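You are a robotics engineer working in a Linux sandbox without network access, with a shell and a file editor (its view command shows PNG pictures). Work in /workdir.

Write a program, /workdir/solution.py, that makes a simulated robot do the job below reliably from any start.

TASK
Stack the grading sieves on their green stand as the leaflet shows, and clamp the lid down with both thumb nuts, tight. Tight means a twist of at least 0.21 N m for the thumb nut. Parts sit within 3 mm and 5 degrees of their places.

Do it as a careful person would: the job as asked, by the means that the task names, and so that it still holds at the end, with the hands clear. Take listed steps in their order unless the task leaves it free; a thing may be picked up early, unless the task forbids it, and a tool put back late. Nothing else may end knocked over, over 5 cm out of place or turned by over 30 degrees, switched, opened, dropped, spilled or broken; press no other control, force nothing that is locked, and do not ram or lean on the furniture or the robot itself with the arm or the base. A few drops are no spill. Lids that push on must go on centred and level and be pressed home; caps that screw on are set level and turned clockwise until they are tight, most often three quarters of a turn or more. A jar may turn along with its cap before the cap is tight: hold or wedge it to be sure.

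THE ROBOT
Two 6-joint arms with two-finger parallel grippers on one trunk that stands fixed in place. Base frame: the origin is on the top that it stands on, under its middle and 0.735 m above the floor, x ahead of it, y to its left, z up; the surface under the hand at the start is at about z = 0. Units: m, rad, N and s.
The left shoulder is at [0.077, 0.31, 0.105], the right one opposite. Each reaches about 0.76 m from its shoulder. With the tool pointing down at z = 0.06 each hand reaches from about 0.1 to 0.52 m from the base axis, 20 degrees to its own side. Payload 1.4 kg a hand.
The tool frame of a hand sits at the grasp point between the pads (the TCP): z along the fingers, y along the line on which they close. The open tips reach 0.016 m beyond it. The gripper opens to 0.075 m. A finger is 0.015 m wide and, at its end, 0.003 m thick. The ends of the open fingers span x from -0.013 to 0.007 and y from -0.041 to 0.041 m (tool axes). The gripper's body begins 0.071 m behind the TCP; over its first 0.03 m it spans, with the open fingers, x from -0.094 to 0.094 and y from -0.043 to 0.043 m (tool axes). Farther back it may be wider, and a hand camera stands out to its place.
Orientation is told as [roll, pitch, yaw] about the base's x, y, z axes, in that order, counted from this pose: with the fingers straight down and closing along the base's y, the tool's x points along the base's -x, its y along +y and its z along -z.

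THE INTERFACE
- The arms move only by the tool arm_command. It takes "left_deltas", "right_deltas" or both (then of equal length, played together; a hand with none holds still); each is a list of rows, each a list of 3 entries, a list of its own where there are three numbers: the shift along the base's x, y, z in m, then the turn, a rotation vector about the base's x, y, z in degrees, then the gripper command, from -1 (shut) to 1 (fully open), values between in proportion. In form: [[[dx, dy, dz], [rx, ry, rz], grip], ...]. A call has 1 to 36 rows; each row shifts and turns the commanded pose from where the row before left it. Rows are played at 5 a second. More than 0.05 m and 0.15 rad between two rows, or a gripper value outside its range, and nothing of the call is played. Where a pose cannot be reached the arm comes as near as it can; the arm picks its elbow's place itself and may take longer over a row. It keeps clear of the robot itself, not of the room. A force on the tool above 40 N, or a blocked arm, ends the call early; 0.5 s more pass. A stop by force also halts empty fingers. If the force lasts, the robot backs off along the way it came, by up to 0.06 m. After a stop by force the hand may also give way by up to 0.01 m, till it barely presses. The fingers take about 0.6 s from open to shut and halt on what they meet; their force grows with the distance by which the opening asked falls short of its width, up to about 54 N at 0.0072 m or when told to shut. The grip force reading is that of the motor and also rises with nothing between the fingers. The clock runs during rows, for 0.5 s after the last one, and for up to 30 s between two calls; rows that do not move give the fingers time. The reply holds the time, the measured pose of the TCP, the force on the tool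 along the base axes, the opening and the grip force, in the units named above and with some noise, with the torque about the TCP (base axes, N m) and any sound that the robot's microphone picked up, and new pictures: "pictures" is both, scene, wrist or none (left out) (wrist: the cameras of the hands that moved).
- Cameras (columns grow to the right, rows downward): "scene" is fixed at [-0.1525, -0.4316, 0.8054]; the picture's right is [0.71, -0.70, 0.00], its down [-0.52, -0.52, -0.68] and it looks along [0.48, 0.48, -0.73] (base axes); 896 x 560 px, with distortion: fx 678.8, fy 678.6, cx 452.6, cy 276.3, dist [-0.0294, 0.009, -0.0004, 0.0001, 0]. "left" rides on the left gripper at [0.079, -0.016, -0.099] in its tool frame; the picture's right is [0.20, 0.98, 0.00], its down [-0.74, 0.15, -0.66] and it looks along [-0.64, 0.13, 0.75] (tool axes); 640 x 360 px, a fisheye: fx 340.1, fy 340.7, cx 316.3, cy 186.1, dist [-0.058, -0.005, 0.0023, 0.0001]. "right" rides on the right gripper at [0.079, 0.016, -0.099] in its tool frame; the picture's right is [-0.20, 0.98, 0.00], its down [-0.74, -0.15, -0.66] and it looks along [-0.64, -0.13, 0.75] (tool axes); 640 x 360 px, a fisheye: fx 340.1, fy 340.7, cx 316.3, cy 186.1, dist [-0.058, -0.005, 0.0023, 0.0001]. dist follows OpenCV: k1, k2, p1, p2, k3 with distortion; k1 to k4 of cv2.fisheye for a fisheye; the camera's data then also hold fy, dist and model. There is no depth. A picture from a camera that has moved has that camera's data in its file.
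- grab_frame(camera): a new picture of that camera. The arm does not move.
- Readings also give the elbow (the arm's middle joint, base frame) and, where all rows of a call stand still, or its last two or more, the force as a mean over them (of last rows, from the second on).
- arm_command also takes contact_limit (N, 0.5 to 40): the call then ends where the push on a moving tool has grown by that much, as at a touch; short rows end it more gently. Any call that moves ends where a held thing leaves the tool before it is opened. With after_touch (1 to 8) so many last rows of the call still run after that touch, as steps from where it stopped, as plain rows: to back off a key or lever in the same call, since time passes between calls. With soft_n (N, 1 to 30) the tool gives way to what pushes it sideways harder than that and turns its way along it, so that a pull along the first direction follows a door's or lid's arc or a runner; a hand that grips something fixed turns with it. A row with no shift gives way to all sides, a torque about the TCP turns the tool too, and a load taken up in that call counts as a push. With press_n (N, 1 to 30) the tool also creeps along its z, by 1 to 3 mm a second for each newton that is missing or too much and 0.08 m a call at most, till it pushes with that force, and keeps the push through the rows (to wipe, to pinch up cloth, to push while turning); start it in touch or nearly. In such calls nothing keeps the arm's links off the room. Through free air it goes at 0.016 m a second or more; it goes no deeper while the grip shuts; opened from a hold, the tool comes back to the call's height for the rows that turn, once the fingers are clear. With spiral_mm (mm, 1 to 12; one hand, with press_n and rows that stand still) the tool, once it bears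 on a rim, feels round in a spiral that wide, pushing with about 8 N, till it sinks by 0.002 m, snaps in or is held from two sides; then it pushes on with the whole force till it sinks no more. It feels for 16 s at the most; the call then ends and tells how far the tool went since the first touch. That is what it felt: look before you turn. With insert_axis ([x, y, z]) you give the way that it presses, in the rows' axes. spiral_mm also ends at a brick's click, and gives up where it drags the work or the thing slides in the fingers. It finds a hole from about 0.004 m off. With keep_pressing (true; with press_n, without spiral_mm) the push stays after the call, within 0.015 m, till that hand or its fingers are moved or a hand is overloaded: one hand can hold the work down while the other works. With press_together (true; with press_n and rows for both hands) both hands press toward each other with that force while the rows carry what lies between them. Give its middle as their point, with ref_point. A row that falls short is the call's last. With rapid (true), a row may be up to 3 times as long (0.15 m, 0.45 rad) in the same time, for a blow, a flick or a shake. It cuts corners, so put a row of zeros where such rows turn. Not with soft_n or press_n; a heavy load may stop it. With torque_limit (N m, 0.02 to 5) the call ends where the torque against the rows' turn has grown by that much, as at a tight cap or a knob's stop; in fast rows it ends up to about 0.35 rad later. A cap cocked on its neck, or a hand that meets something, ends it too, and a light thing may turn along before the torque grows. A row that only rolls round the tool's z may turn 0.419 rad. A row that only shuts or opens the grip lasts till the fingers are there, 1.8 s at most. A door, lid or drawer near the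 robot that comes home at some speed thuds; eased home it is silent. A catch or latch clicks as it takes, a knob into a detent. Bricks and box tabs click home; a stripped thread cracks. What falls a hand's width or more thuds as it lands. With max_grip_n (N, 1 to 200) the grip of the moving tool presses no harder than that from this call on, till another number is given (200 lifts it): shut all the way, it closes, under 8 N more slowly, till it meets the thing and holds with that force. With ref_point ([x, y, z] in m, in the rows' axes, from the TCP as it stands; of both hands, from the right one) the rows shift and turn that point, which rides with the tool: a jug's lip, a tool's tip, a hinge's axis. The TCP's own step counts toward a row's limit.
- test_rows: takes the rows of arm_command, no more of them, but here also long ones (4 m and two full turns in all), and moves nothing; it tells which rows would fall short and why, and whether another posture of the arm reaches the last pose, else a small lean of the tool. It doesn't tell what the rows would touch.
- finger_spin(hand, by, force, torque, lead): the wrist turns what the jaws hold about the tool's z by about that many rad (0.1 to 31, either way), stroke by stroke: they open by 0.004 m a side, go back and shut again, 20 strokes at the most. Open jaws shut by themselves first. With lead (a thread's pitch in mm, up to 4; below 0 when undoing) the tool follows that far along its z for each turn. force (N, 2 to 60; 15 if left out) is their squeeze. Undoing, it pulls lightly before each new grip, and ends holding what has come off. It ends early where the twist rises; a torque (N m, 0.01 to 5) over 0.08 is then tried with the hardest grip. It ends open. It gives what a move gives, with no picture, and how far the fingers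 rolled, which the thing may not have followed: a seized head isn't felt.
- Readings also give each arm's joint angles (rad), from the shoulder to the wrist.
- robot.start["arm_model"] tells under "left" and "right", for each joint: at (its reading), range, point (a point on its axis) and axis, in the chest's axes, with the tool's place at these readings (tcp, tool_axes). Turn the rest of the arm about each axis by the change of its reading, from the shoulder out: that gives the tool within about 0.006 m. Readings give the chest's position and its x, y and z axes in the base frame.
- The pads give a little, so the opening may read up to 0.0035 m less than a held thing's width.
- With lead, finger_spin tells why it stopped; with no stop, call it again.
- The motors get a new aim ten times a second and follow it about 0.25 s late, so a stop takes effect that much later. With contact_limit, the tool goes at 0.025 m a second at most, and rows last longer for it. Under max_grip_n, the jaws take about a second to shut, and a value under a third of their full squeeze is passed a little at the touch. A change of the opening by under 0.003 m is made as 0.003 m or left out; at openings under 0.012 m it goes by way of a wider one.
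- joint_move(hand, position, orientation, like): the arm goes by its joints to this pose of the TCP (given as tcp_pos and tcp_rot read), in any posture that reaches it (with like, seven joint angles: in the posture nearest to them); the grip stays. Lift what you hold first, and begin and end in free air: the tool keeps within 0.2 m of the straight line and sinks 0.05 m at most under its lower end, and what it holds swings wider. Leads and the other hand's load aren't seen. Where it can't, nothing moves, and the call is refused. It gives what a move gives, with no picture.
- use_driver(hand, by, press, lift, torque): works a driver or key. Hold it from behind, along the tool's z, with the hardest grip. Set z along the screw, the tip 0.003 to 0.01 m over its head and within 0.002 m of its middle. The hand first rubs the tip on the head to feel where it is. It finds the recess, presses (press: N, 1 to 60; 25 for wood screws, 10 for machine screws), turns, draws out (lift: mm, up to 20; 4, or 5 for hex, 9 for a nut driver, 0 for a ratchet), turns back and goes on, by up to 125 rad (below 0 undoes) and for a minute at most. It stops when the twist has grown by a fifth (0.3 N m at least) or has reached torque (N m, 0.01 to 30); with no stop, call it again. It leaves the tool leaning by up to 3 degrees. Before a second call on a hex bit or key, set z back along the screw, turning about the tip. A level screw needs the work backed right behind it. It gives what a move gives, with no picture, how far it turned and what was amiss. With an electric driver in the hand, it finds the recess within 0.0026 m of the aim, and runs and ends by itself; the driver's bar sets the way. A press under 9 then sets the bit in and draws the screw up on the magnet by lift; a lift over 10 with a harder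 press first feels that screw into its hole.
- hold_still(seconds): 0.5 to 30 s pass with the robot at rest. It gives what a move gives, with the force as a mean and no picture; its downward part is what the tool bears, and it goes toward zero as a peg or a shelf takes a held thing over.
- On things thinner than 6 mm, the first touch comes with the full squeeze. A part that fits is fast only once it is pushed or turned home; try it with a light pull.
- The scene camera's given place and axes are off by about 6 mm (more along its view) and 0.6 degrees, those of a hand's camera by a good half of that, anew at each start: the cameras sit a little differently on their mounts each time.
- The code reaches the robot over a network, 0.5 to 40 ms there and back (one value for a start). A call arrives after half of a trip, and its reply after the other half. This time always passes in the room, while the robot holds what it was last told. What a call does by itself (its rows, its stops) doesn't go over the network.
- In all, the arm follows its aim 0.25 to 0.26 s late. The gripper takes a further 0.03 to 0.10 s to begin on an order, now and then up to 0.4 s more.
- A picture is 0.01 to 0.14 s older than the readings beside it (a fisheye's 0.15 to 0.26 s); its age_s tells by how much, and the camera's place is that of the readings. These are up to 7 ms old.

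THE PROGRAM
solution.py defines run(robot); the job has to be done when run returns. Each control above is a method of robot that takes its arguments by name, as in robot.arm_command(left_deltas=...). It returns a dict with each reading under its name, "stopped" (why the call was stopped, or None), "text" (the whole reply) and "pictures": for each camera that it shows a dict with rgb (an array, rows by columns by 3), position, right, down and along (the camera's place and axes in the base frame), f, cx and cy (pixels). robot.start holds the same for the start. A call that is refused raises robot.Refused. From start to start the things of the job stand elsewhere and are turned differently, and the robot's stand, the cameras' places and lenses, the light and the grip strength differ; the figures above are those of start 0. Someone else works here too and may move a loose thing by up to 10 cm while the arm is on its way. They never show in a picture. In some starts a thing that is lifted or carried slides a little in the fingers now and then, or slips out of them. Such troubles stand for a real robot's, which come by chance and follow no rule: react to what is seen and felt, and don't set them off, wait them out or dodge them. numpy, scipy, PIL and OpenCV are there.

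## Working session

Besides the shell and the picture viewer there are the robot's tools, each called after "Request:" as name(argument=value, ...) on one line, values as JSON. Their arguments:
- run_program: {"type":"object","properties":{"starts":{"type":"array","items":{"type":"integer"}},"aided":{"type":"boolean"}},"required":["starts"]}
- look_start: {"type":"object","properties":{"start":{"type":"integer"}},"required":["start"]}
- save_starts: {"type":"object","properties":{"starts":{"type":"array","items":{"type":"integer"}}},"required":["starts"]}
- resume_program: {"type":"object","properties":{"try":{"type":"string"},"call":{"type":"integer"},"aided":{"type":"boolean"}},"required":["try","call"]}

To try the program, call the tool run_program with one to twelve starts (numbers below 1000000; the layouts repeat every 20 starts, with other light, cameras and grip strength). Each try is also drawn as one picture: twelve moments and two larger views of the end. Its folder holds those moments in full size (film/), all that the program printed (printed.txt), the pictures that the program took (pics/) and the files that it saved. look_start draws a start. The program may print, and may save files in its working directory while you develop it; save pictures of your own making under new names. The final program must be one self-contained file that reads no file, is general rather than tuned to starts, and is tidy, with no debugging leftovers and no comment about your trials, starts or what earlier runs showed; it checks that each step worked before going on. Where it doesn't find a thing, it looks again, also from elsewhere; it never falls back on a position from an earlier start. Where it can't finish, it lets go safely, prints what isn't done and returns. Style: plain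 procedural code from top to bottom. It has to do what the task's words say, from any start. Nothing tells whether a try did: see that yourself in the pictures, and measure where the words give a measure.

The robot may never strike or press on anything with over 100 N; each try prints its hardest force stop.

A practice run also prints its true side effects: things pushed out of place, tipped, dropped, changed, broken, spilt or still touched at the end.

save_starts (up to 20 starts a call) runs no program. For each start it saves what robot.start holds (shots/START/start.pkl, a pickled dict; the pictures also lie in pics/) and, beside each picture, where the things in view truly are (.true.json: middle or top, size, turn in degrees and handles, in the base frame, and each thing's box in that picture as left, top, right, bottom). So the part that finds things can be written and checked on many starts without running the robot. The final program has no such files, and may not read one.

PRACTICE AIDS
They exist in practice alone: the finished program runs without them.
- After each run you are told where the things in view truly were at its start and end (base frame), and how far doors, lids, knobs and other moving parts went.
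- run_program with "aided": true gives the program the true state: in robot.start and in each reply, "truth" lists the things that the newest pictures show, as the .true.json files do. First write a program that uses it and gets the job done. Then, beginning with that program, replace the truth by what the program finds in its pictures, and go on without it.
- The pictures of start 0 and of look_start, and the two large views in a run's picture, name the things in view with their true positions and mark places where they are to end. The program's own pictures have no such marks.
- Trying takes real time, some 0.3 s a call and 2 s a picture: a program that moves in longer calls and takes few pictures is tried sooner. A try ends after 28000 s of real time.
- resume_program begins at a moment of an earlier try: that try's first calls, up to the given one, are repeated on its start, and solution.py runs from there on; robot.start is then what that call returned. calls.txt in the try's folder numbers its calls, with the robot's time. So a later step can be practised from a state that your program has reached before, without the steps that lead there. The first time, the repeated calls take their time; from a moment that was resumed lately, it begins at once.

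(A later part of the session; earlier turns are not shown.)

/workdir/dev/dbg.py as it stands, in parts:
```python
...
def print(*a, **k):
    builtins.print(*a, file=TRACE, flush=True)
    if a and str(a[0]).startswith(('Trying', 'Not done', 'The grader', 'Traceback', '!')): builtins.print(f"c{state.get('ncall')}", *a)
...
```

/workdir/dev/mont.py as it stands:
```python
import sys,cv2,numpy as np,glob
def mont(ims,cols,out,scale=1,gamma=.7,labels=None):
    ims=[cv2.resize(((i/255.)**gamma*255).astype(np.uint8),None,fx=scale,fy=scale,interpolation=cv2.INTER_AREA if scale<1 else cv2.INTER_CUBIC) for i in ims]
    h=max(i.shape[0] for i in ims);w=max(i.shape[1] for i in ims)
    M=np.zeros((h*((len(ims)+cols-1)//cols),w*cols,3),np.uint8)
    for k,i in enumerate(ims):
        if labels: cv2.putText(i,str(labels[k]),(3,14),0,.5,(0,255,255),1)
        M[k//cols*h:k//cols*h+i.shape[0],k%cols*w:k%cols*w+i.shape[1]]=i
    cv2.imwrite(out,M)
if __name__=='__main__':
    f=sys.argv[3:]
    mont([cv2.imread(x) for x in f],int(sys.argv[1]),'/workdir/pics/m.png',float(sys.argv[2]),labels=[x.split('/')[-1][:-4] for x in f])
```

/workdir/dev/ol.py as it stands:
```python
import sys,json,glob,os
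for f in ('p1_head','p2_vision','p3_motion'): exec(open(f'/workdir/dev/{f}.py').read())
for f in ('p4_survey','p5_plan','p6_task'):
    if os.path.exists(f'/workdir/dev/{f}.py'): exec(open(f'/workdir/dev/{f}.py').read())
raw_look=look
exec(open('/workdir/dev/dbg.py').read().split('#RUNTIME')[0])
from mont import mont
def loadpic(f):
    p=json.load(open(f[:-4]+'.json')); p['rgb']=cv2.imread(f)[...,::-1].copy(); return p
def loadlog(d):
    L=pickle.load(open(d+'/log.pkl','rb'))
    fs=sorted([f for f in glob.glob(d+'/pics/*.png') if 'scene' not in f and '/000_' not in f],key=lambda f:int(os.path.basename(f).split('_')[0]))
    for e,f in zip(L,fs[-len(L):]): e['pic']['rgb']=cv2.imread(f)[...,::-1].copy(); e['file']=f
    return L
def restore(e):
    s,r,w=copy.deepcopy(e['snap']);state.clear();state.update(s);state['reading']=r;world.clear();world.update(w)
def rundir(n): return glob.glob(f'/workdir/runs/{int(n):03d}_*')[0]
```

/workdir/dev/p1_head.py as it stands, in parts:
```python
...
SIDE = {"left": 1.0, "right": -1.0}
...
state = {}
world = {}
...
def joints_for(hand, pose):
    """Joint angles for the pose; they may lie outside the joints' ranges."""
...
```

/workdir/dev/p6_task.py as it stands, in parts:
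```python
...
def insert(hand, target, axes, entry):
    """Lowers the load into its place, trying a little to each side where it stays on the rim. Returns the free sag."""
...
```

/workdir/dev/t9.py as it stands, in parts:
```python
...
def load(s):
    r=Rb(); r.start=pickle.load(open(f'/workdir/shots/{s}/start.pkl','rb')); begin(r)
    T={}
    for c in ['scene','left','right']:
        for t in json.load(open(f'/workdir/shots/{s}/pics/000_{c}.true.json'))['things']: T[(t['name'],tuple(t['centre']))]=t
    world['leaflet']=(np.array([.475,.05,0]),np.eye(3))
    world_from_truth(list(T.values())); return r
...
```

```bash
cd /workdir; grep -v "^>> look_at" runs/023_start37/trace.txt | cut -c1-200 | head -70; grep -h "tighten .* nut" runs/023_*/trace.txt | wc -l
```

```text
   sieve coarse 0.66 95 [263.3 232.3   9. ]<yaw 0 tilt 0>
   sieve medium 0.55 106 [ 295.2 -258.2    9. ]<yaw 0 tilt 0>
   sieve fine 0.17 98 [321.5  37.7  26.2]<yaw 0 tilt 0>
   sieve pan 0.61 64 [331.  369.1   9. ]<yaw 0 tilt 0>
   lid lid 0.42 74 [257.8 -93.6   9. ]<yaw 43 tilt 0>
   nut (0.48, 50) 0.83 16 [434.8 148.1  15.8]<yaw 72 tilt 50>
>> find c4 t10.4 pan
>> find c4 t10.4 fine
   sieve fine 0.17 100 [349.   -9.6  26.2]<yaw 0 tilt 0>
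   lid lid 0.35 66 [261.3  40.4   9. ]<yaw 32 tilt 0>
   look0 c7 r ok d [ 4.2  0.1 -4.6] [-2.8  0.6  1.4] sd [0.9 0.7 0.7] board:99/0.88 plate:110/0.95 seat:40/0.90 rods:63/0.95 tips:17/0.94
   sieve fine 0.13 150 [311.9  13.6  26.2]<yaw 0 tilt 0>
   lid lid 0.36 154 [356.2  68.9  26.2]<yaw 127 tilt 0>
   nut (0.51, 8) 0.51 25 [446.5 229.2   9.3]<yaw -0 tilt 8>
   look1 c11 l ok d [ 0.7  3.8 -0.4] [-2.1 -0.3  1.3] sd [0.4 0.7 0.5] board:86/0.74 plate:91/0.85 seat:40/1.00 rods:42/1.00 tips:24/1.00
   sieve fine 0.23 153 [318.8  81.5  26.2]<yaw 0 tilt 0>
   sieve fine 0.21 115 [410.7  32.1   9. ]<yaw 0 tilt 0>
   lid lid 0.31 82 [488.1 212.4   0. ]<yaw 43 tilt 0>
   look2 c13 l ok d [-4.9  6.6 -0.3] [ 1.2 -0.2  0.1] sd [0.4 0.5 0.8] board:119/0.89 plate:104/0.81 seat:27/1.00 rods:58/0.86
   sieve fine 0.17 128 [318.5  78.2  26.2]<yaw 0 tilt 0>
   lid lid 0.70 126 [ 392.8 -150.3    9. ]<yaw 101 tilt 0>
   nut (0.53, 44) 0.54 33 [435.6 253.1  14.8]<yaw -1 tilt 44>
   look3 c15 l ok d [4.1 3.5 2.4] [-1.2 -0.7  0.6] sd [0.3 0.5 0.5] board:105/0.83 plate:108/0.76 seat:37/0.92 rods:29/0.86
   look4 c17 l ok d [ 1.9 -0.6 -4.8] [0.8 0.1 0.1] sd [0.4 0.4 0.7] board:64/0.95 plate:65/0.91 seat:33/0.97 rods:40/0.90 tips:24/0.92
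   sieve fine 0.13 99 [326.   60.9  26.2]<yaw 0 tilt 0>
   nut (0.19, 50) 0.60 23 [705.3  -6.1   7. ]<yaw -71 tilt 50>
   look5 c22 r ok d [ 6.6 -2.9 -6.2] [-2.4 -0.  -0.1] sd [0.3 0.3 0.4] board:66/0.94 plate:53/0.89 seat:20/1.00 rods:39/1.00 tips:13/0.69
   sieve fine 0.13 136 [335.7 159.7   9. ]<yaw 0 tilt 0>
   look6 c24 r ok d [ 4.3 -4.6 -2. ] [-1.2  0.4 -0. ] sd [0.4 0.5 1. ] board:101/0.97 plate:83/0.94 seat:36/0.97 rods:40/0.95 tips:21/0.95
   sieve fine 0.14 114 [312.6  17.   26.2]<yaw 0 tilt 0>
   look7 c27 l ok d [ 0.6 -0.1  2.3] [-0.1 -0.4 -0.3] sd [0.5 0.5 0.3] board:83/0.73 plate:64/0.77 seat:29/0.90 rods:60/0.90 tips:24/0.92
   sieve fine 0.17 93 [330.1  73.3  26.2]<yaw 0 tilt 0>
   sieve fine 0.21 155 [390.5  -3.4  26.2]<yaw 0 tilt 0>
   look8 c31 r ok d [-1.2  1.   4.7] [ 0.1 -0.3 -0.1] sd [0.3 0.4 0.3] board:90/0.84 plate:107/0.93 seat:40/0.93 rods:80/0.96 tips:44/0.80
   sieve fine 0.11 156 [333.3  23.5  26.2]<yaw 0 tilt 0>
   sieve fine 0.20 92 [300.9 146.    9. ]<yaw 0 tilt 0>
   look9 c35 l ok d [ 0.8  1.1 -3.9] [ 0.3 -0.2 -0. ] sd [0.8 1.3 0.7] board:46/0.96
   look10 c38 l ok d [-0.3 -0.6  0.7] [-0.  -0.2 -0.2] sd [0.7 1.2 1.1] board:57/0.74
   look11 c42 r ok d [-0.   3.6 -0.2] [0.3 0.  0.3] sd [1.3 0.8 1.1] board:49/0.92 plate:1/1.00
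   look12 c45 l ok d [0.3 0.2 0.3] [ 0.  -0.1  0. ] sd [1.3 1.  1.2] board:44/0.73
   look13 c47 l LOST d [-0. -0. -0.] [0. 0. 0.] sd [2.3 1.9 1.8] 
   look14 c50 r LOST d [ 0. -0. -0.] [-0.  0.  0.] sd [2.3 2.1 1.9] 
   look15 c53 l LOST d [-0.2  0.4 -0. ] [0.  0.  0.1] sd [1.9 1.4 1.5] board:18/0.39
   look16 c56 r LOST d [ 0.4  2.6 -0.1] [0.1 0.1 0.4] sd [2.4 1.6 1.6] board:13/1.00
Trying again: the fine is nowhere to be seen.
>> recover c56 t160.9
>> find c56 t160.9 fine
   look17 c58 r ok d [ 0.5 -0.7 -0.6] [ 0.  -0.  -0.1] sd [0.7 0.5 0.6] board:93/0.90 plate:111/0.96 seat:40/0.93 rods:72/0.97 tips:16/1.00
   sieve fine 0.13 149 [311.4  12.6  26.2]<yaw 0 tilt 0>
   look18 c60 r ok d [0.9 0.  0.2] [-0.3 -0.6 -0.2] sd [0.7 0.3 0.6] board:63/0.89 plate:26/0.38 seat:2/0.50 rods:40/0.88 tips:22/0.86
   look19 c64 l ok d [-0.1 -0.1 -0.4] [0.1 0.  0.1] sd [0.4 0.4 0.6] board:110/0.94 plate:106/0.77 seat:30/1.00 rods:66/0.97 tips:2/1.00
   sieve fine 0.16 138 [319.4  77.2  26.2]<yaw 0 tilt 0>
   look20 c67 r ok d [-1.5  0.9  4.3] [ 0.5  1.1 -0.3] sd [0.2 0.4 0.4] board:104/0.78 plate:109/0.97 seat:37/0.97 rods:29/0.83
   sieve fine 0.11 150 [353.7  17.3  26.2]<yaw 0 tilt 0>
Trying again: the left arm did not get there (out of reach).
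>> recover c69 t212.5
>> find c69 t212.5 fine
   sieve fine 0.18 98 [355.9  -8.7  26.2]<yaw 0 tilt 0>
   look21 c72 r ok d [-1.   1.2 -0.2] [ 0.3  0.1 -0.3] sd [0.6 0.5 0.8] board:131/0.95 plate:72/0.86 seat:33/0.97 rods:41/0.98 tips:16/1.00
   sieve fine 0.08 102 [321.   14.9  26.2]<yaw 0 tilt 0>
   look22 c75 l ok d [-0.  -0.  -0.1] [-0.  -0.1 -0.1] sd [0.4 0.5 0.4] board:83/0.76 plate:89/0.78 seat:40/1.00 rods:40/1.00 tips:24/1.00
   sieve fine 0.24 151 [318.2  81.9  26.2]<yaw 0 tilt 0>
   sieve fine 0.21 115 [411.3  32.9   9. ]<yaw 0 tilt 0>
   look23 c77 l ok d [ 0.1 -0.3 -1.3] [ 0.1 -0.1  0.2] sd [0.4 0.3 0.5] board:100/0.95 plate:106/0.80 seat:32/0.91 rods:40/1.00 tips:21/1.00
   sieve fine 0.14 145 [328.5  76.6  26.2]<yaw 0 tilt 0>
   look24 c81 r ok d [-0.1  0.   0.4] [-0.   0.1  0.1] sd [0.2 0.3 0.4] board:102/0.79 plate:107/0.97 seat:35/0.94 rods:26/0.88
   sieve fine 0.12 150 [353.9   7.9  26.2]<yaw 0 tilt 0>
   sieve fine 0.14 133 [267.7  62.5   9. ]<yaw 0 tilt 0>
   look25 c85 l ok d [-0.3  0.3 -0.4] [-0.  -0.1  0.1] sd [0.3 0.3 0.6] board:72/0.94 plate:67/0.88 seat:38/1.00 rods:40/0.90 tips:24/0.96
   sieve fine 0.12 107 [317.8  56.   26.2]<yaw 0 tilt 0>
46
```

```bash
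cd /workdir; for d in runs/023_*; do echo $d; grep -h "   tighten .* nut" $d/trace.txt | cut -c11-200; done
```

```text
runs/023_start21
 second nut [0.   0.   0.05 0.03 0.02 0.07 0.17 0.2  0.21 0.28 0.32 0.33 0.45 0.53] 0.03
 first nut [0.   0.   0.23 0.21 0.22 0.26 0.24 0.28 0.34 0.4 ] 0.03
 second nut [0.   0.   0.4  0.58] 0.03
runs/023_start22
 second nut [ 0.    0.    0.01  0.   -0.01  0.04 -0.01  0.02  0.01  0.04  0.05  0.07] 0.03
 second nut [0.   0.   0.03 0.09 0.07 0.12 0.15 0.2  0.24 0.27 0.27 0.34 0.44] 0.03
 first nut [0.   0.   0.21 0.21 0.31 0.29 0.33 0.21 0.38 0.43] 0.03
 second nut [0.   0.   0.76 0.43] 0.03
runs/023_start24
 second nut [0.   0.   0.28 0.43 0.53] 0.03
 first nut [0.   0.   0.11 0.25 0.28 0.17 0.2  0.31 0.26 0.33 0.35 0.33 0.39 0.73] 0.03
 second nut [0.   0.   0.37 0.39] 0.03
runs/023_start25
 second nut [0.   0.   0.05 0.01 0.02 0.05 0.05 0.07 0.13 0.2  0.31 0.44] 0.03
 second nut [0.   0.   0.2  0.37 0.45] 0.03
 first nut [0.   0.   0.04 0.07 0.13 0.2  0.16 0.21 0.2  0.19 0.22 0.19 0.24 0.23 0.2 ] 0.03
 first nut [0.   0.   0.2  0.25 0.42 0.36] 0.03
 second nut [0.   0.   0.46 0.34 0.4  0.48] 0.03
runs/023_start26
 second nut [0.   0.   0.39 0.32 0.34 0.18 0.36 0.51] 0.03
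 first nut [0.   0.   0.17 0.15 0.19 0.29 0.34 0.42 0.47] 0.03
 second nut [0.   0.   0.53 0.41] 0.03
runs/023_start27
 second nut [0.   0.   0.13 0.13 0.16 0.15 0.17 0.17 0.13 0.16 0.24 0.15] 0.03
 second nut [ 0.    0.    0.11  0.1   0.18  0.17  0.15  0.15  0.13  0.09  0.03 -0.  ] 0.03
 second nut [0.   0.   0.08 0.15 0.06 0.15 0.11 0.15 0.18 0.22 0.18 0.21 0.22] 0.03
 second nut [0.   0.   0.16 0.25 0.25 0.24 0.29 0.29 0.31 0.12 0.29 0.35 0.41] 0.03
 first nut [ 0.    0.    0.24  0.04  0.09  0.39  0.33  0.25 -0.01  0.19  0.35  0.31  0.23  0.02  0.46  0.46] 0.03
 second nut [0.   0.   0.2  0.3  0.4  0.34 0.36 0.44] 0.03
 first nut [ 0.    0.    0.23  0.2  -0.01  0.06  0.53  0.46] 0.03
 second nut [0.   0.   0.29 0.22 0.29 0.35 0.34 0.45 0.38] 0.03
 first nut [0.   0.   0.5  0.09 0.12 0.5  0.47] 0.03
runs/023_start28
 second nut [0.   0.   0.13 0.25 0.33 0.46 0.57] 0.03
 first nut [0.   0.   0.13 0.22 0.25 0.34 0.39 0.5 ] 0.03
 second nut [0.   0.   0.52 0.59] 0.03
runs/023_start29
 second nut [0.   0.   0.02 0.09 0.04 0.12 0.07 0.14 0.25 0.26 0.55 0.43] 0.03
 first nut [0.   0.   0.21 0.12 0.21 0.31 0.28 0.31 0.35 0.38] 0.03
 second nut [0.   0.   0.48 0.5 ] 0.03
runs/023_start30
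 second nut [0.   0.   0.09 0.02 0.05 0.13 0.17 0.19 0.32 0.41 0.48] 0.03
 first nut [0.   0.   0.24 0.18 0.31 0.37 0.38] 0.03
 second nut [0.   0.   0.32 0.34 0.26 0.29 0.44 0.58] 0.03
runs/023_start32
 second nut [0.   0.   0.02 0.04 0.04 0.05 0.05 0.07 0.06 0.   0.07 0.05] 0.03
 second nut [0.   0.   0.01 0.   0.05 0.04 0.04 0.06 0.04 0.06 0.03 0.06] 0.03
 second nut [0.   0.   0.05 0.07 0.07 0.13 0.1  0.15 0.16 0.16 0.13 0.18] 0.03
 second nut [0.   0.   0.09 0.14 0.24 0.11 0.16 0.12 0.16 0.22 0.2  0.22 0.2  0.2  0.19 0.17] 0.03
 second nut [0.   0.   0.28 0.23 0.22 0.21 0.3  0.29 0.24 0.36 0.34 0.23 0.26 0.49 0.63] 0.03
 first nut [0.   0.   0.42 0.34] 0.03
 second nut [0.   0.   0.75 0.56] 0.03
runs/023_start33
 second nut [0.   0.   0.28 0.4  0.51] 0.03
 first nut [0.   0.   0.13 0.14 0.35 0.42] 0.03
 second nut [0.   0.   0.33 0.18 0.27 0.41 0.55] 0.03
runs/023_start37
```

```bash
cd /workdir; ls runs/023_start37/pics | head -8; python3 dev/mont.py 2 0.85 $(ls runs/023_start37/pics/*scene.png | head -2) runs/023_start37/look000.jpg runs/023_start37/look001.jpg
```

```text
000_left.json
000_left.png
000_right.json
000_right.png
000_scene.json
000_scene.png
007_scene.json
007_scene.png
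```

View /workdir/pics/m.png

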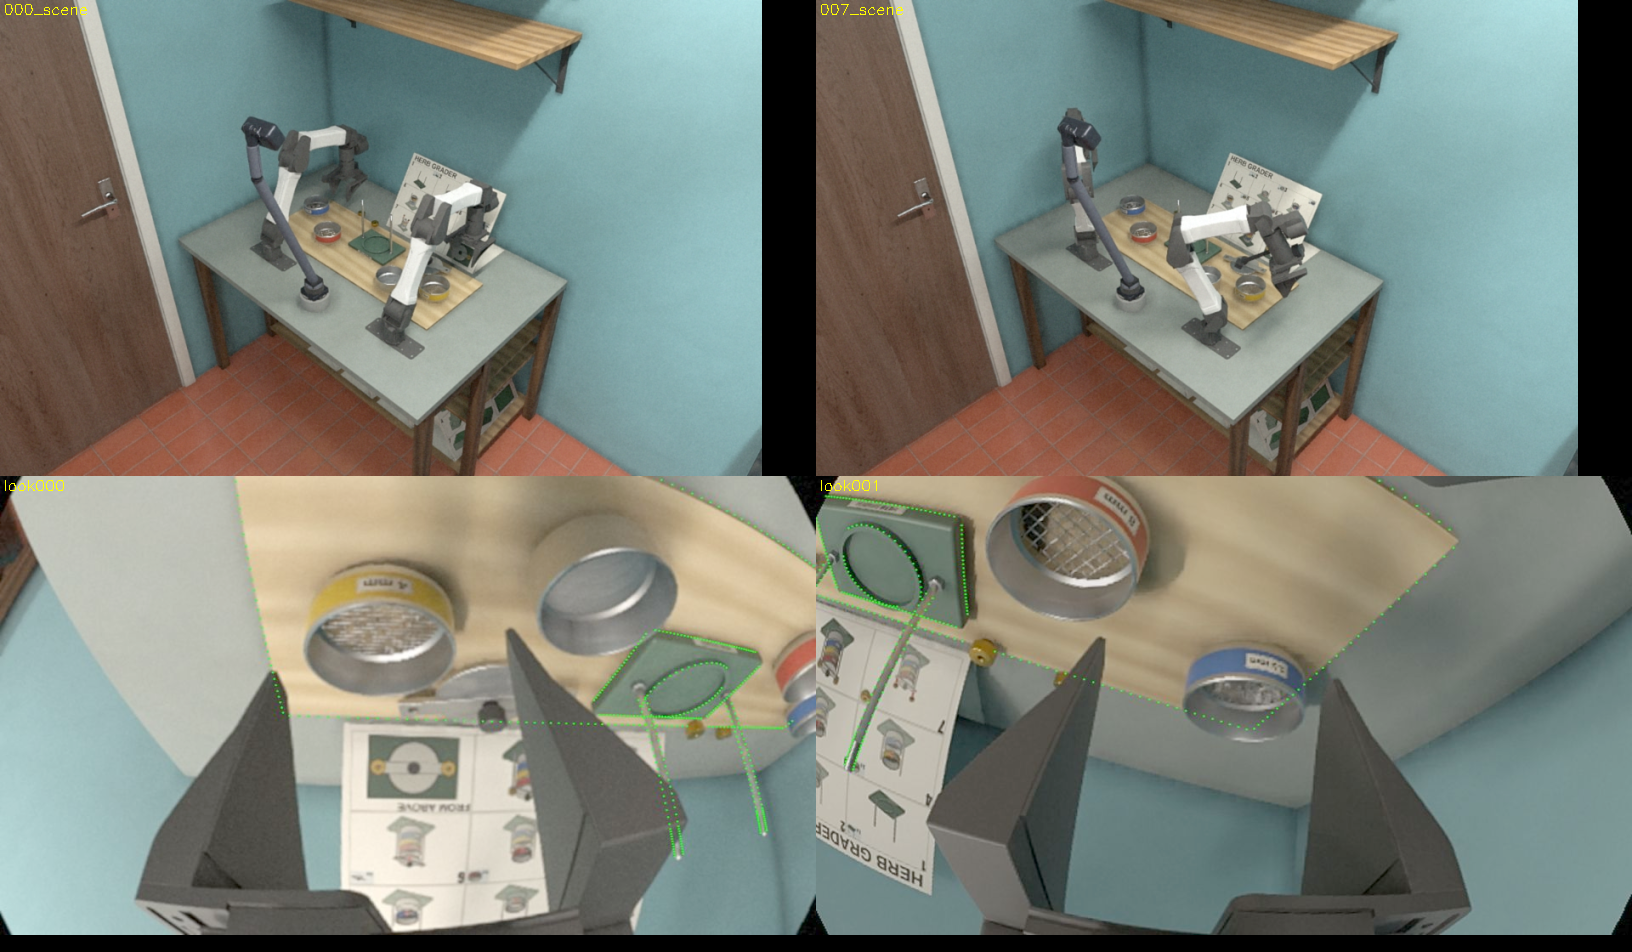

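```bash
cd /workdir; cat > /tmp/a.py <<'E'
import sys; sys.path.insert(0,'/workdir/dev')
exec(open('/workdir/dev/ol.py').read())
s, r, w = pickle.load(open('/workdir/runs/023_start37/end.pkl','rb'))
state.update(s); state['reading'] = r; world.update(w)
for h in SIDE: print(h, r[h+'_tcp_pos'], r[h+'_joint angles'], joints_for(h, state['aim'][h]), r[h+'_elbow'])
L = pickle.load(open('/workdir/runs/023_start37/log.pkl','rb'))
for i in (19, 20, 21, 62, 63, 64):
    restore(L[i]); r = state['reading']; print(i, L[i]['ncall'], *[f"{h} {r[h+'_joint angles']}" for h in SIDE])
E
python3 /tmp/a.py; tail -12 runs/023_start37/trace.txt | cut -c1-200;  awk '/start_nut .* second/{f=1} f' runs/023_start32/trace.txt | cut -c1-260 | head -90
```

```text
left [0.1817, 0.3053, 0.4374] [-0.059, -0.613, 0.0, 1.042, 1.532, 1.501, -0.22] [-3.0893 -0.2862  1.1084  3.4984  0.0633  2.9248] [-0.0721, 0.292, 0.3211]
right [0.1869, -0.4805, 0.2425] [-0.99, -0.443, 0.0, 1.74, 1.269, 1.513, -0.058] [-0.9948 -0.4383  1.7328  1.2742  0.0602  0.0558] [0.009, -0.222, 0.344]
19 64 left [1.075, -0.438, 0.0, 2.021, 1.19, 1.614, 0.058] right [-0.986, -0.438, 0.0, 1.726, 1.281, 1.515, -0.049]
20 67 left [-0.866, -0.473, 0.0, 1.765, 1.312, 1.623, -0.003] right [0.361, 0.337, 0.0, 1.429, 1.077, 0.963, -1.052]
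21 72 left [-0.866, -0.483, 0.0, 1.761, 1.307, 1.628, 0.005] right [-0.052, -0.707, 0.0, 2.112, 1.41, 1.354, -0.517]
62 198 left [-0.272, -0.719, 0.0, 2.129, 1.386, 1.497, -0.33] right [-1.005, -0.431, 0.0, 1.73, 1.279, 1.503, -0.065]
63 201 left [0.304, -0.305, 0.0, 2.091, 1.281, 0.977, -1.452] right [-1.007, -0.431, 0.0, 1.728, 1.279, 1.503, -0.065]
64 205 left [-0.843, -0.476, 0.0, 1.765, 1.309, 1.644, 0.026] right [0.372, 0.326, 0.0, 1.468, 1.037, 0.984, -1.054]
>> look_at c207 t640.9
Trying again: the left arm did not get there (out of reach).
>> recover c208 t642.1
>> find c208 t642.1 fine
   sieve fine 0.19 100 [352.6  -9.6  26.2]<yaw 0 tilt 0>
>> look_at c208 t642.1
Trying again: the left arm did not get there (out of reach).
>> recover c209 t643.1
>> find c209 t643.1 fine
>> look_at c209 t643.1
Not done: the left arm did not get there (out of reach).
! calls 210 looks 65 real 793 s
>> start_nut c286 t468.9 second nut
>> find c286 t468.9 second nut
   nut (0.52, 0) 0.00 0 [484.4 254.4   0. ]<yaw 0 tilt 0>
   nut (0.35, 0) 0.00 0 [425.1 211.1   9. ]<yaw 0 tilt 0>
>> look_at c286 t468.9
   look62 c289 r ok d [ 0.3 -0.6 -0.7] [-0.  -0.1  0. ] sd [0.6 0.4 1.1] board:140/1.00 plate:49/0.94 seat:8/0.12 pan:15/0.93
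>> look_at c289 t479.8
   look63 c292 l ok d [ 0.   0.8 -1.7] [-0.1 -0.2  0.5] sd [0.6 0.8 0.4] board:78/0.97 plate:27/0.89 seat:3/0.67 rods:34/0.91 pan:9/0.67 fine:18/0.72 medium:4/1.00
   nut (0.53, 48) 0.52 35 [446.7 338.2  16. ]<yaw 38 tilt 48>
>> look_at c292 t487.1
   look64 c295 r ok d [-2.4 -3.9 -0.8] [-0.9  0.  -0.1] sd [0.3 0.3 0.3] board:109/0.98 plate:85/0.91 seat:20/0.75 rods:40/0.85 tips:5/0.80 pan:36/0.86 fine:48/0.71 medium:39/0.67 coarse:13/0.62 lid:25/0.76
   nut (0.42, 0) 0.00 0 [526.5 322.8   0. ]<yaw 0 tilt 0>
   nut (0.38, 0) 0.00 0 [493.3 285.4   0. ]<yaw 0 tilt 0>
   nut (0.28, 0) 0.00 0 [430.6 270.3   9. ]<yaw 0 tilt 0>
   nut (0.17, 90) 0.39 16 [386.1 371.7  23.6]<yaw -0 tilt 90>
>> look_at c295 t498.0
   look65 c297 r ok d [-1.6  1.7  0.1] [-0.1  0.4  0.4] sd [0.2 0.3 0.2] board:97/0.94 plate:71/0.97 seat:20/0.75 rods:24/0.79 pan:36/0.58 fine:55/0.85 medium:46/0.76 coarse:27/0.96 lid:13/0.77
   nut (0.54, 3) 0.45 40 [464.1 337.8   0.5]<yaw 0 tilt 3>
   nut (0.43, 0) 0.00 0 [264.9 465.6   9. ]<yaw 0 tilt 0>
   nut (0.39, 0) 0.00 0 [215.3 497.4   9. ]<yaw 0 tilt 0>
   nut (0.35, 0) 0.00 0 [188.8 757.5   0. ]<yaw 0 tilt 0>
   nut (0.33, 0) 0.00 0 [379.9 489.4   9. ]<yaw 0 tilt 0>
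   nut (0.32, 0) 0.00 0 [266.9 537.    9. ]<yaw 0 tilt 0>
>> look_at c297 t505.0
>> look_at c297 t505.0
   look66 c299 r ok d [-0.6 -0.4 -0.5] [-0.1  0.1  0.1] sd [0.4 0.5 0.6] board:123/0.99 plate:80/0.97 seat:20/0.40 rods:38/0.66 pan:35/0.66 fine:57/0.81 medium:56/0.84 coarse:25/0.84
   nut (0.4, 0) 0.00 0 [567.2 424.2   0. ]<yaw 0 tilt 0>
   nut (0.32, 0) 0.00 0 [482.1 471.9   0. ]<yaw 0 tilt 0>
   nut (0.3, 0) 0.00 0 [536.  619.3   0. ]<yaw 0 tilt 0>
   nut (0.29, 0) 0.00 0 [635.7 507.2   0. ]<yaw 0 tilt 0>
>> look_at c299 t510.5
   look67 c302 l ok d [-0.1  0.6 -3.8] [-0.  -0.5  0.1] sd [0.4 0.5 0.4] board:91/0.98 plate:91/0.93 seat:20/0.75 rods:63/0.98 tips:7/1.00 pan:36/0.97 fine:60/0.92 medium:59/0.88 coarse:57/0.86 lid:111/0.88
>> look_at c302 t522.9
   look68 c304 l ok d [0.9 0.1 1. ] [ 0.2 -0.  -0.1] sd [0.4 0.3 0.1] board:64/0.94 plate:28/0.68 seat:7/0.57 rods:40/1.00 tips:16/0.94 pan:15/1.00 fine:42/0.86 medium:41/0.83 coarse:27/0.85 lid:88/0.43
   nut (0.5, 52) 0.63 45 [448.1 345.9  16.4]<yaw -0 tilt 52>
>> study_nut c304 t529.6 second nut
>> look_at c304 t529.6
   look69 c306 l ok d [-0.4  1.1  2.1] [-0.1 -0.1  0.2] sd [0.3 0.7 0.3] board:55/0.98 plate:22/0.95 seat:3/1.00 rods:3/1.00 pan:10/0.60 fine:19/0.68
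   nut (0.49, 56) 0.52 58 [448.2 344.8  17.2]<yaw -1 tilt 56>
   nut (0.18, 3) 0.48 29 [713.8 -46.1  -0.5]<yaw 0 tilt 3>
Trying again: the second nut is not where it was.
>> recover c306 t533.2
>> run_down c306 t533.2 -1
>> start_nut c306 t533.2 second nut
>> find c306 t533.2 second nut
   nut (0.54, 0) 0.00 0 [484.4 254.4   0. ]<yaw 0 tilt 0>
   nut (0.52, 0) 0.00 0 [417.1 211.1   9. ]<yaw 0 tilt 0>
>> look_at c306 t533.2
   look70 c308 l ok d [0.4 0.2 0.1] [-0.2 -0.1 -0.3] sd [0.3 0.3 0.2] board:65/0.92 plate:84/0.83 seat:20/0.80 rods:40/1.00 tips:19/0.89 pan:36/0.92 fine:60/0.82 medium:60/0.87 coarse:57/0.79 lid:134/0.72
   nut (0.54, 55) 0.55 58 [461.5 357.1  16.2]<yaw -145 tilt 55>
>> study_nut c308 t537.7 second nut
>> look_at c308 t537.7
   look71 c310 l ok d [-0.4  0.   0.3] [-0.1 -0.   0. ] sd [0.3 0.7 0.3] board:54/0.96 plate:23/0.83 seat:3/1.00 rods:3/1.00 pan:10/0.50 fine:17/0.65
   nut (0.49, 6) 0.44 64 [456.1 343.5   8.9]<yaw 0 tilt 6>
   nut (0.16, 177) 0.60 26 [722.1 -47.2  17.7]<yaw 180 tilt 177>
   plan second nut {rating: -3.40, hand: left, grip: [-3.7 -2.1 21.4]<yaw 30 tilt 140>, axes: <yaw 36 tilt 140>, rod: 1, last: -63.88}
   relay second nut {rating: -1}
Trying again: no hand can take the second nut as it lies.
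>> recover c310 t541.8
>> run_down c310 t541.8 -1
>> start_nut c310 t541.8 second nut
>> find c310 t541.8 second nut
   nut (0.52, 0) 0.00 0 [417.1 211.1   9. ]<yaw 0 tilt 0>
>> look_at c310 t541.8
>> look_at c310 t541.8
   look72 c313 r LOST d [0. 0. 0.] [ 0. -0. -0.] sd [3.5 4.8 1.9] 
>> look_at c313 t552.8
   look73 c315 r ok d [ 2.  -0.7  1. ] [ 0.2 -0.   0.1] sd [0.4 0.4 0.3] board:66/0.95 plate:83/0.98 seat:20/0.65 rods:40/0.97 tips:16/0.69 pan:36/0.69 fine:60/0.90 medium:60/0.88 coarse:47/0.89 lid:98/0.52
   nut (0.42, 0) 0.00 0 [511.5 444.6   0. ]<yaw 0 tilt 0>
   nut (0.4, 0) 0.00 0 [409.1 341.3   9. ]<yaw 0 tilt 0>
   nut (0.4, 0) 0.00 0 [343.5 404.9   9. ]<yaw 0 tilt 0>
   nut (0.38, 0) 0.00 0 [355.4 476.5   9. ]<yaw 0 tilt 0>
   nut (0.38, 0) 0.00 0 [430.9 420.8   9. ]<yaw 0 tilt 0>
   nut (0.26, 0) 0.00 0 [486.6 390.7   0. ]<yaw 0 tilt 0>
   nut (0.25, 0) 0.00 0 [357.4 361.2   9. ]<yaw 0 tilt 0>
>> look_at c315 t557.0
   look74 c317 r ok d [0.4 2.2 0.2] [-0.1  0.1  0.4] sd [1.3 0.8 0.9] board:53/1.00 plate:13/0.92
>> look_at c317 t561.3
   look75 c320 l ok d [1.4 1.8 0.7] [-0.1 -0.3 -0.1] sd [0.2 0.3 0.2] board:93/0.95 plate:73/0.82 seat:20/0.80 rods:28/0.96 pan:36/0.69 fine:57/0.88 medium:50/0.86 coarse:39/0.82 lid:13/1.00
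   nut (0.5, 9) 0.94 40 [466.9 343.6  -0.5]<yaw 0 tilt 9>
>> study_nut c320 t572.4 second nut
>> look_at c320 t572.4
   look76 c322 l ok d [-0.3 -0.4 -0.1] [ 0.  -0.  -0.1] sd [0.3 0.8 0.3] board:56/0.95 plate:23/0.91 seat:3/1.00 pan:10/0.40 fine:5/0.80
   nut (0.47, 56) 0.46 61 [448.1 343.7  17.3]<yaw 7 tilt 56>
   nut (0.2, 179) 0.56 25 [744.7 -81.4  17.8]<yaw -180 tilt 179>
   plan second nut {rating: -3.94, hand: left, grip: [-3.7 -2.1 21.4]<yaw 30 tilt 140>, axes: <yaw 36 tilt 140>, rod: 1, last: -63.88}
   relay second nut {rating: -1}
Trying again: no hand can take the second nut as it lies.
>> recover c322 t578.3
>> run_down c322 t578.3 -1
```

```bash
cd /workdir/dev && wc -l p*.py dbg.py && cat p1_head.py
```

```text
   227 p1_head.py
   389 p2_old.py
   421 p2_vision.py
   271 p3_motion.py
   206 p4_survey.py
    80 p5_old.py
   169 p5_plan.py
   442 p6_task.py
    93 dbg.py
  2298 total
"""Stacks the herb grader (pan, fine, medium, coarse sieve, lid) and clamps it with both thumb nuts.

The motors' readings are some degrees and millimetres off the hands' true poses. Every wrist picture is therefore
fitted with a model of the work place, and what that reveals is used to correct the next moves.
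Units are m, rad, N and s unless a name or text says degrees. A pose is a pair (position, rotation matrix).
"""
from itertools import groupby, product

import cv2
import numpy as np
from scipy.linalg import block_diag
from scipy.ndimage import gaussian_filter1d, maximum_filter, maximum_filter1d
from scipy.spatial.transform import Rotation

UP = np.array([0.0, 0.0, 1.0])
DOWN_POSE = np.diag([-1.0, 1.0, -1.0])
SIDE = {"left": 1.0, "right": -1.0}
Q_LOW = np.array([-2.58, -1.536, 0.45, -1.536, -1.536, -2.059])
Q_HIGH = np.array([2.58, 2.059, 3.054, 1.536, 1.536, 2.059])

# Sizes of the parts; heights are above the table.
BOARD_HALF, BOARD_TOP, STAND_AHEAD = (0.15, 0.3995), 0.009, 0.04
PLATE_HALF, PLATE_LOW, PLATE_TOP, PLATE_ROUND = (0.0612, 0.0888), 0.012, 0.0262, 0.002
SEAT_INNER, SEAT_OUTER, SEAT_FLOOR, SEAT_TOP = 0.0474, 0.0539, 0.027, 0.033
ROD_OFFSET, ROD_RADIUS, THREAD_RADIUS, ROD_TOP = 0.0701, 0.0038, 0.0038, 0.1935
RIM_RADIUS, WALL_RADIUS, MOUTH_RADIUS, SIEVE_HEIGHT, SIEVE_PITCH = 0.0504, 0.049, 0.0471, 0.042, 0.034
SHOULDER, BAND_LOW, BAND_HIGH, BEAD_LOW, BEAD = 0.0077, 0.014, 0.0365, 0.0408, 0.0018
LID_DISC, BAR_LOW, BAR_TOP, KNOB_TOP, KNOB_ROUND = 0.0106, 0.0107, 0.0167, 0.0404, 0.002
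DISC_RADIUS, BAR_HALF, HOLE_RADIUS, KNOB_RADIUS = 0.0503, (0.0828, 0.0106), 0.0049, 0.0127
NUT_RADIUS, NUT_HEIGHT, HUB_RADIUS, HUB_HEIGHT, BORE_RADIUS = 0.0144, 0.0177, 0.0081, 0.0067, 0.0039
LEAFLET_HALF, LEAFLET_TOP, LEAFLET_LEAN = 0.21, 0.265, 0.095
ORDER = ("pan", "fine", "medium", "coarse")
ROUND_PARTS = ORDER + ("round part",)
NUTS = ("first nut", "second nut")
TWIST = 0.34  # N m, beyond the joints' friction
THREAD_START, PITCH, NUT_MIDDLE = 0.187, 0.00125, (HUB_HEIGHT + NUT_HEIGHT) / 2

state = {}
world = {}
chance = np.random.default_rng(0)


class Mishap(Exception):
    """Something that went wrong in a step."""


# ---------------------------------------------------------------- geometry and the arm

def unit(v):
    return v / (np.linalg.norm(v, axis=-1, keepdims=True) + 1e-12)


def rot(v):
    return cv2.Rodrigues(np.asarray(v, float).reshape(3, 1))[0]


def rotvec(R):
    return Rotation.from_matrix(R).as_rotvec()


def rx(a):
    c, s = np.cos(a), np.sin(a)
    return np.array([[1, 0, 0], [0, c, -s], [0, s, c]])


def ry(a):
    c, s = np.cos(a), np.sin(a)
    return np.array([[c, 0, s], [0, 1, 0], [-s, 0, c]])


def rz(a):
    c, s = np.cos(a), np.sin(a)
    return np.array([[c, -s, 0], [s, c, 0], [0, 0, 1]])


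def at_height(p, z):
    return np.array([p[0], p[1], z])


def compose(a, b):
    return a[0] + a[1] @ b[0], a[1] @ b[1]


def invert(a):
    return -a[1].T @ a[0], a[1].T


def shifted(pose, v):
    return pose[0] + v, pose[1]


def nudged(pose, x):
    """The pose shifted by x[:3] and turned about its own origin by x[3:6]."""
    return pose[0] + x[:3], rot(x[3:6]) @ pose[1]


def difference(a, b):
    """The nudge that takes pose b to pose a."""
    return np.r_[a[0] - b[0], rotvec(a[1] @ b[1].T)]


def tilt_of(R):
    """Degrees between a part's axis and the vertical."""
    return np.degrees(np.arccos(np.clip(R[2, 2], -1, 1)))


def yaw_of(R):
    return np.degrees(np.arctan2(R[1, 0], R[0, 0]))


def turn_onto(a, b):
    """The shortest rotation from one direction to another."""
    return rot(unit(np.cross(a, b)) * np.arccos(np.clip(a @ b, -1, 1)))


def tool_rot(yaw, lean=0.0, roll=0.0):
    """Tool axes for degrees of yaw, of lean about the closing line (fingertips ahead) and of roll to the side."""
    return rz(np.radians(yaw)) @ ry(-np.radians(lean)) @ rx(np.radians(roll)) @ DOWN_POSE


def arm_foot(hand):
    return np.array([0.06, 0.3 * SIDE[hand], 0.0])


def bearing(hand, p):
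    """Degrees at which the point lies as seen from the arm's foot."""
    d = p[:2] - arm_foot(hand)[:2]
    return np.degrees(np.arctan2(d[1], d[0]))


def arm_chain(hand, q):
    """A point on each joint's axis, the axes, and the tool's pose."""
    R = rz(q[0])
    across = R[:, 1]
    shoulder = arm_foot(hand) + R @ [0.02, 0, 0.105]
    R = R @ ry(q[1])
    elbow = shoulder + R @ [0, 0, 0.264]
    R = R @ ry(q[2] - np.pi / 2)
    bend = elbow + R @ [0.245, 0, 0.06]
    R = R @ ry(q[3] - np.pi / 2)
    wrist = bend + R @ [0, 0, -0.074]
    R2 = R @ rx(q[4]) @ rz(q[5])
    points = np.array([arm_foot(hand), shoulder, elbow, bend, wrist, wrist])
    axes = np.array([UP, across, across, across, R[:, 0], R2[:, 2]])
    return points, axes, (wrist + R2 @ [-0.044, 0, -0.1663], R2 @ DOWN_POSE)


def tool_pose(hand, q):
    return arm_chain(hand, q)[2]


def joints_for(hand, pose):
    """Joint angles for the pose; they may lie outside the joints' ranges."""
    p, R = pose
    wrist = p - R @ [0.044, 0, 0.1663] - arm_foot(hand)
    q0 = np.arctan2(wrist[1], wrist[0])
    M = rz(-q0) @ R @ DOWN_POSE
    pitch = np.arctan2(M[0, 2], M[2, 2])
    r = np.hypot(wrist[0], wrist[1]) + 0.074 * np.sin(pitch) - 0.02
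    h = wrist[2] + 0.074 * np.cos(pitch) - 0.105
    upper, fore = 0.264, np.hypot(0.245, 0.06)
    c = (r * r + h * h - upper ** 2 - fore ** 2) / (2 * upper * fore)
    bend = np.arccos(np.clip(c, -1, 1))
    q1 = np.arctan2(r, h) - np.arctan2(fore * np.sin(bend), upper + fore * np.cos(bend))
    q2 = bend + np.arctan2(0.06, 0.245) - 2 * max(c - 1, 0)
    return np.array([q0, q1, q2, pitch + np.pi - q1 - q2, -np.arcsin(np.clip(M[1, 2], -1, 1)),
                     np.arctan2(M[1, 0], M[1, 1])])


def read_pose(hand):
    a = state["reading"][hand + "_tcp_rot"]
    return np.array(state["reading"][hand + "_tcp_pos"], float), rz(a[2]) @ ry(a[1]) @ rx(a[0]) @ DOWN_POSE


def opening(hand):
    return max(state["reading"][hand + "_opening"], 0.0)


# ---------------------------------------------------------------- how far a hand is off its readings

def error_basis(hand, pose):
    """Joint angles, and how errors in the joints, the tool and the base would show at this read pose."""
    q = joints_for(hand, pose)
    points, axes, _ = arm_chain(hand, np.clip(q, Q_LOW, Q_HIGH))
    joints = np.vstack([np.cross(axes, pose[0] - points).T, axes.T])
    tool = np.kron(np.diag([0.004, 0.05]), pose[1])
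    base = np.diag([0.008, 0.008, 0.003, 0.008, 0.008, 0.012])
    return q, joints, np.hstack([joints * 0.012, tool, base]), state["looks"]


def error_kernel(a, b):
    dq = a[0] - b[0]
    K = a[2] @ b[2].T + (a[1] * (0.012 ** 2 * np.exp(-0.5 * (dq / 0.7) ** 2))) @ b[1].T
    local = np.exp(-0.5 * (dq @ dq) / 0.4 ** 2) + 0.4 * np.exp(-abs(a[3] - b[3]) / 3.0)
    return K + np.diag([0.0012 ** 2] * 3 + [0.004 ** 2] * 3) * local


def note_error(hand, basis, L, y):
    """Adds what a picture told of the hand's error e, in the form y = L e + noise of size one."""
    seen = state["errors"][hand] = state["errors"][hand][-23:] + [(basis, L, y)]
    K = np.block([[La @ error_kernel(a, b) @ Lb.T for b, Lb, _ in seen] for a, La, _ in seen])
    inverse = np.linalg.inv(K + np.eye(len(K)))
    state["solved"][hand] = inverse, inverse @ np.concatenate([s[2] for s in seen])
    state["offset"][hand] = compose(invert(true_pose(hand)), read_pose(hand))


def hand_error(hand, pose):
    """Mean and covariance of the nudge from this read pose to the true one (a Gaussian process)."""
    a = error_basis(hand, pose)
    if not state["errors"][hand]:
        return np.zeros(6), error_kernel(a, a)
    inverse, weights = state["solved"][hand]
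    k = np.hstack([error_kernel(a, b) @ L.T for b, L, _ in state["errors"][hand]])
    return k @ weights, error_kernel(a, a) - k @ inverse @ k.T


def true_pose(hand):
    pose = read_pose(hand)
    return nudged(pose, hand_error(hand, pose)[0])


def as_read(hand, pose):
    """What the motors read when the tool truly has this pose."""
    guess = pose
    for _ in range(2):
        guess = nudged(pose, -hand_error(hand, guess)[0])
    return guess
```

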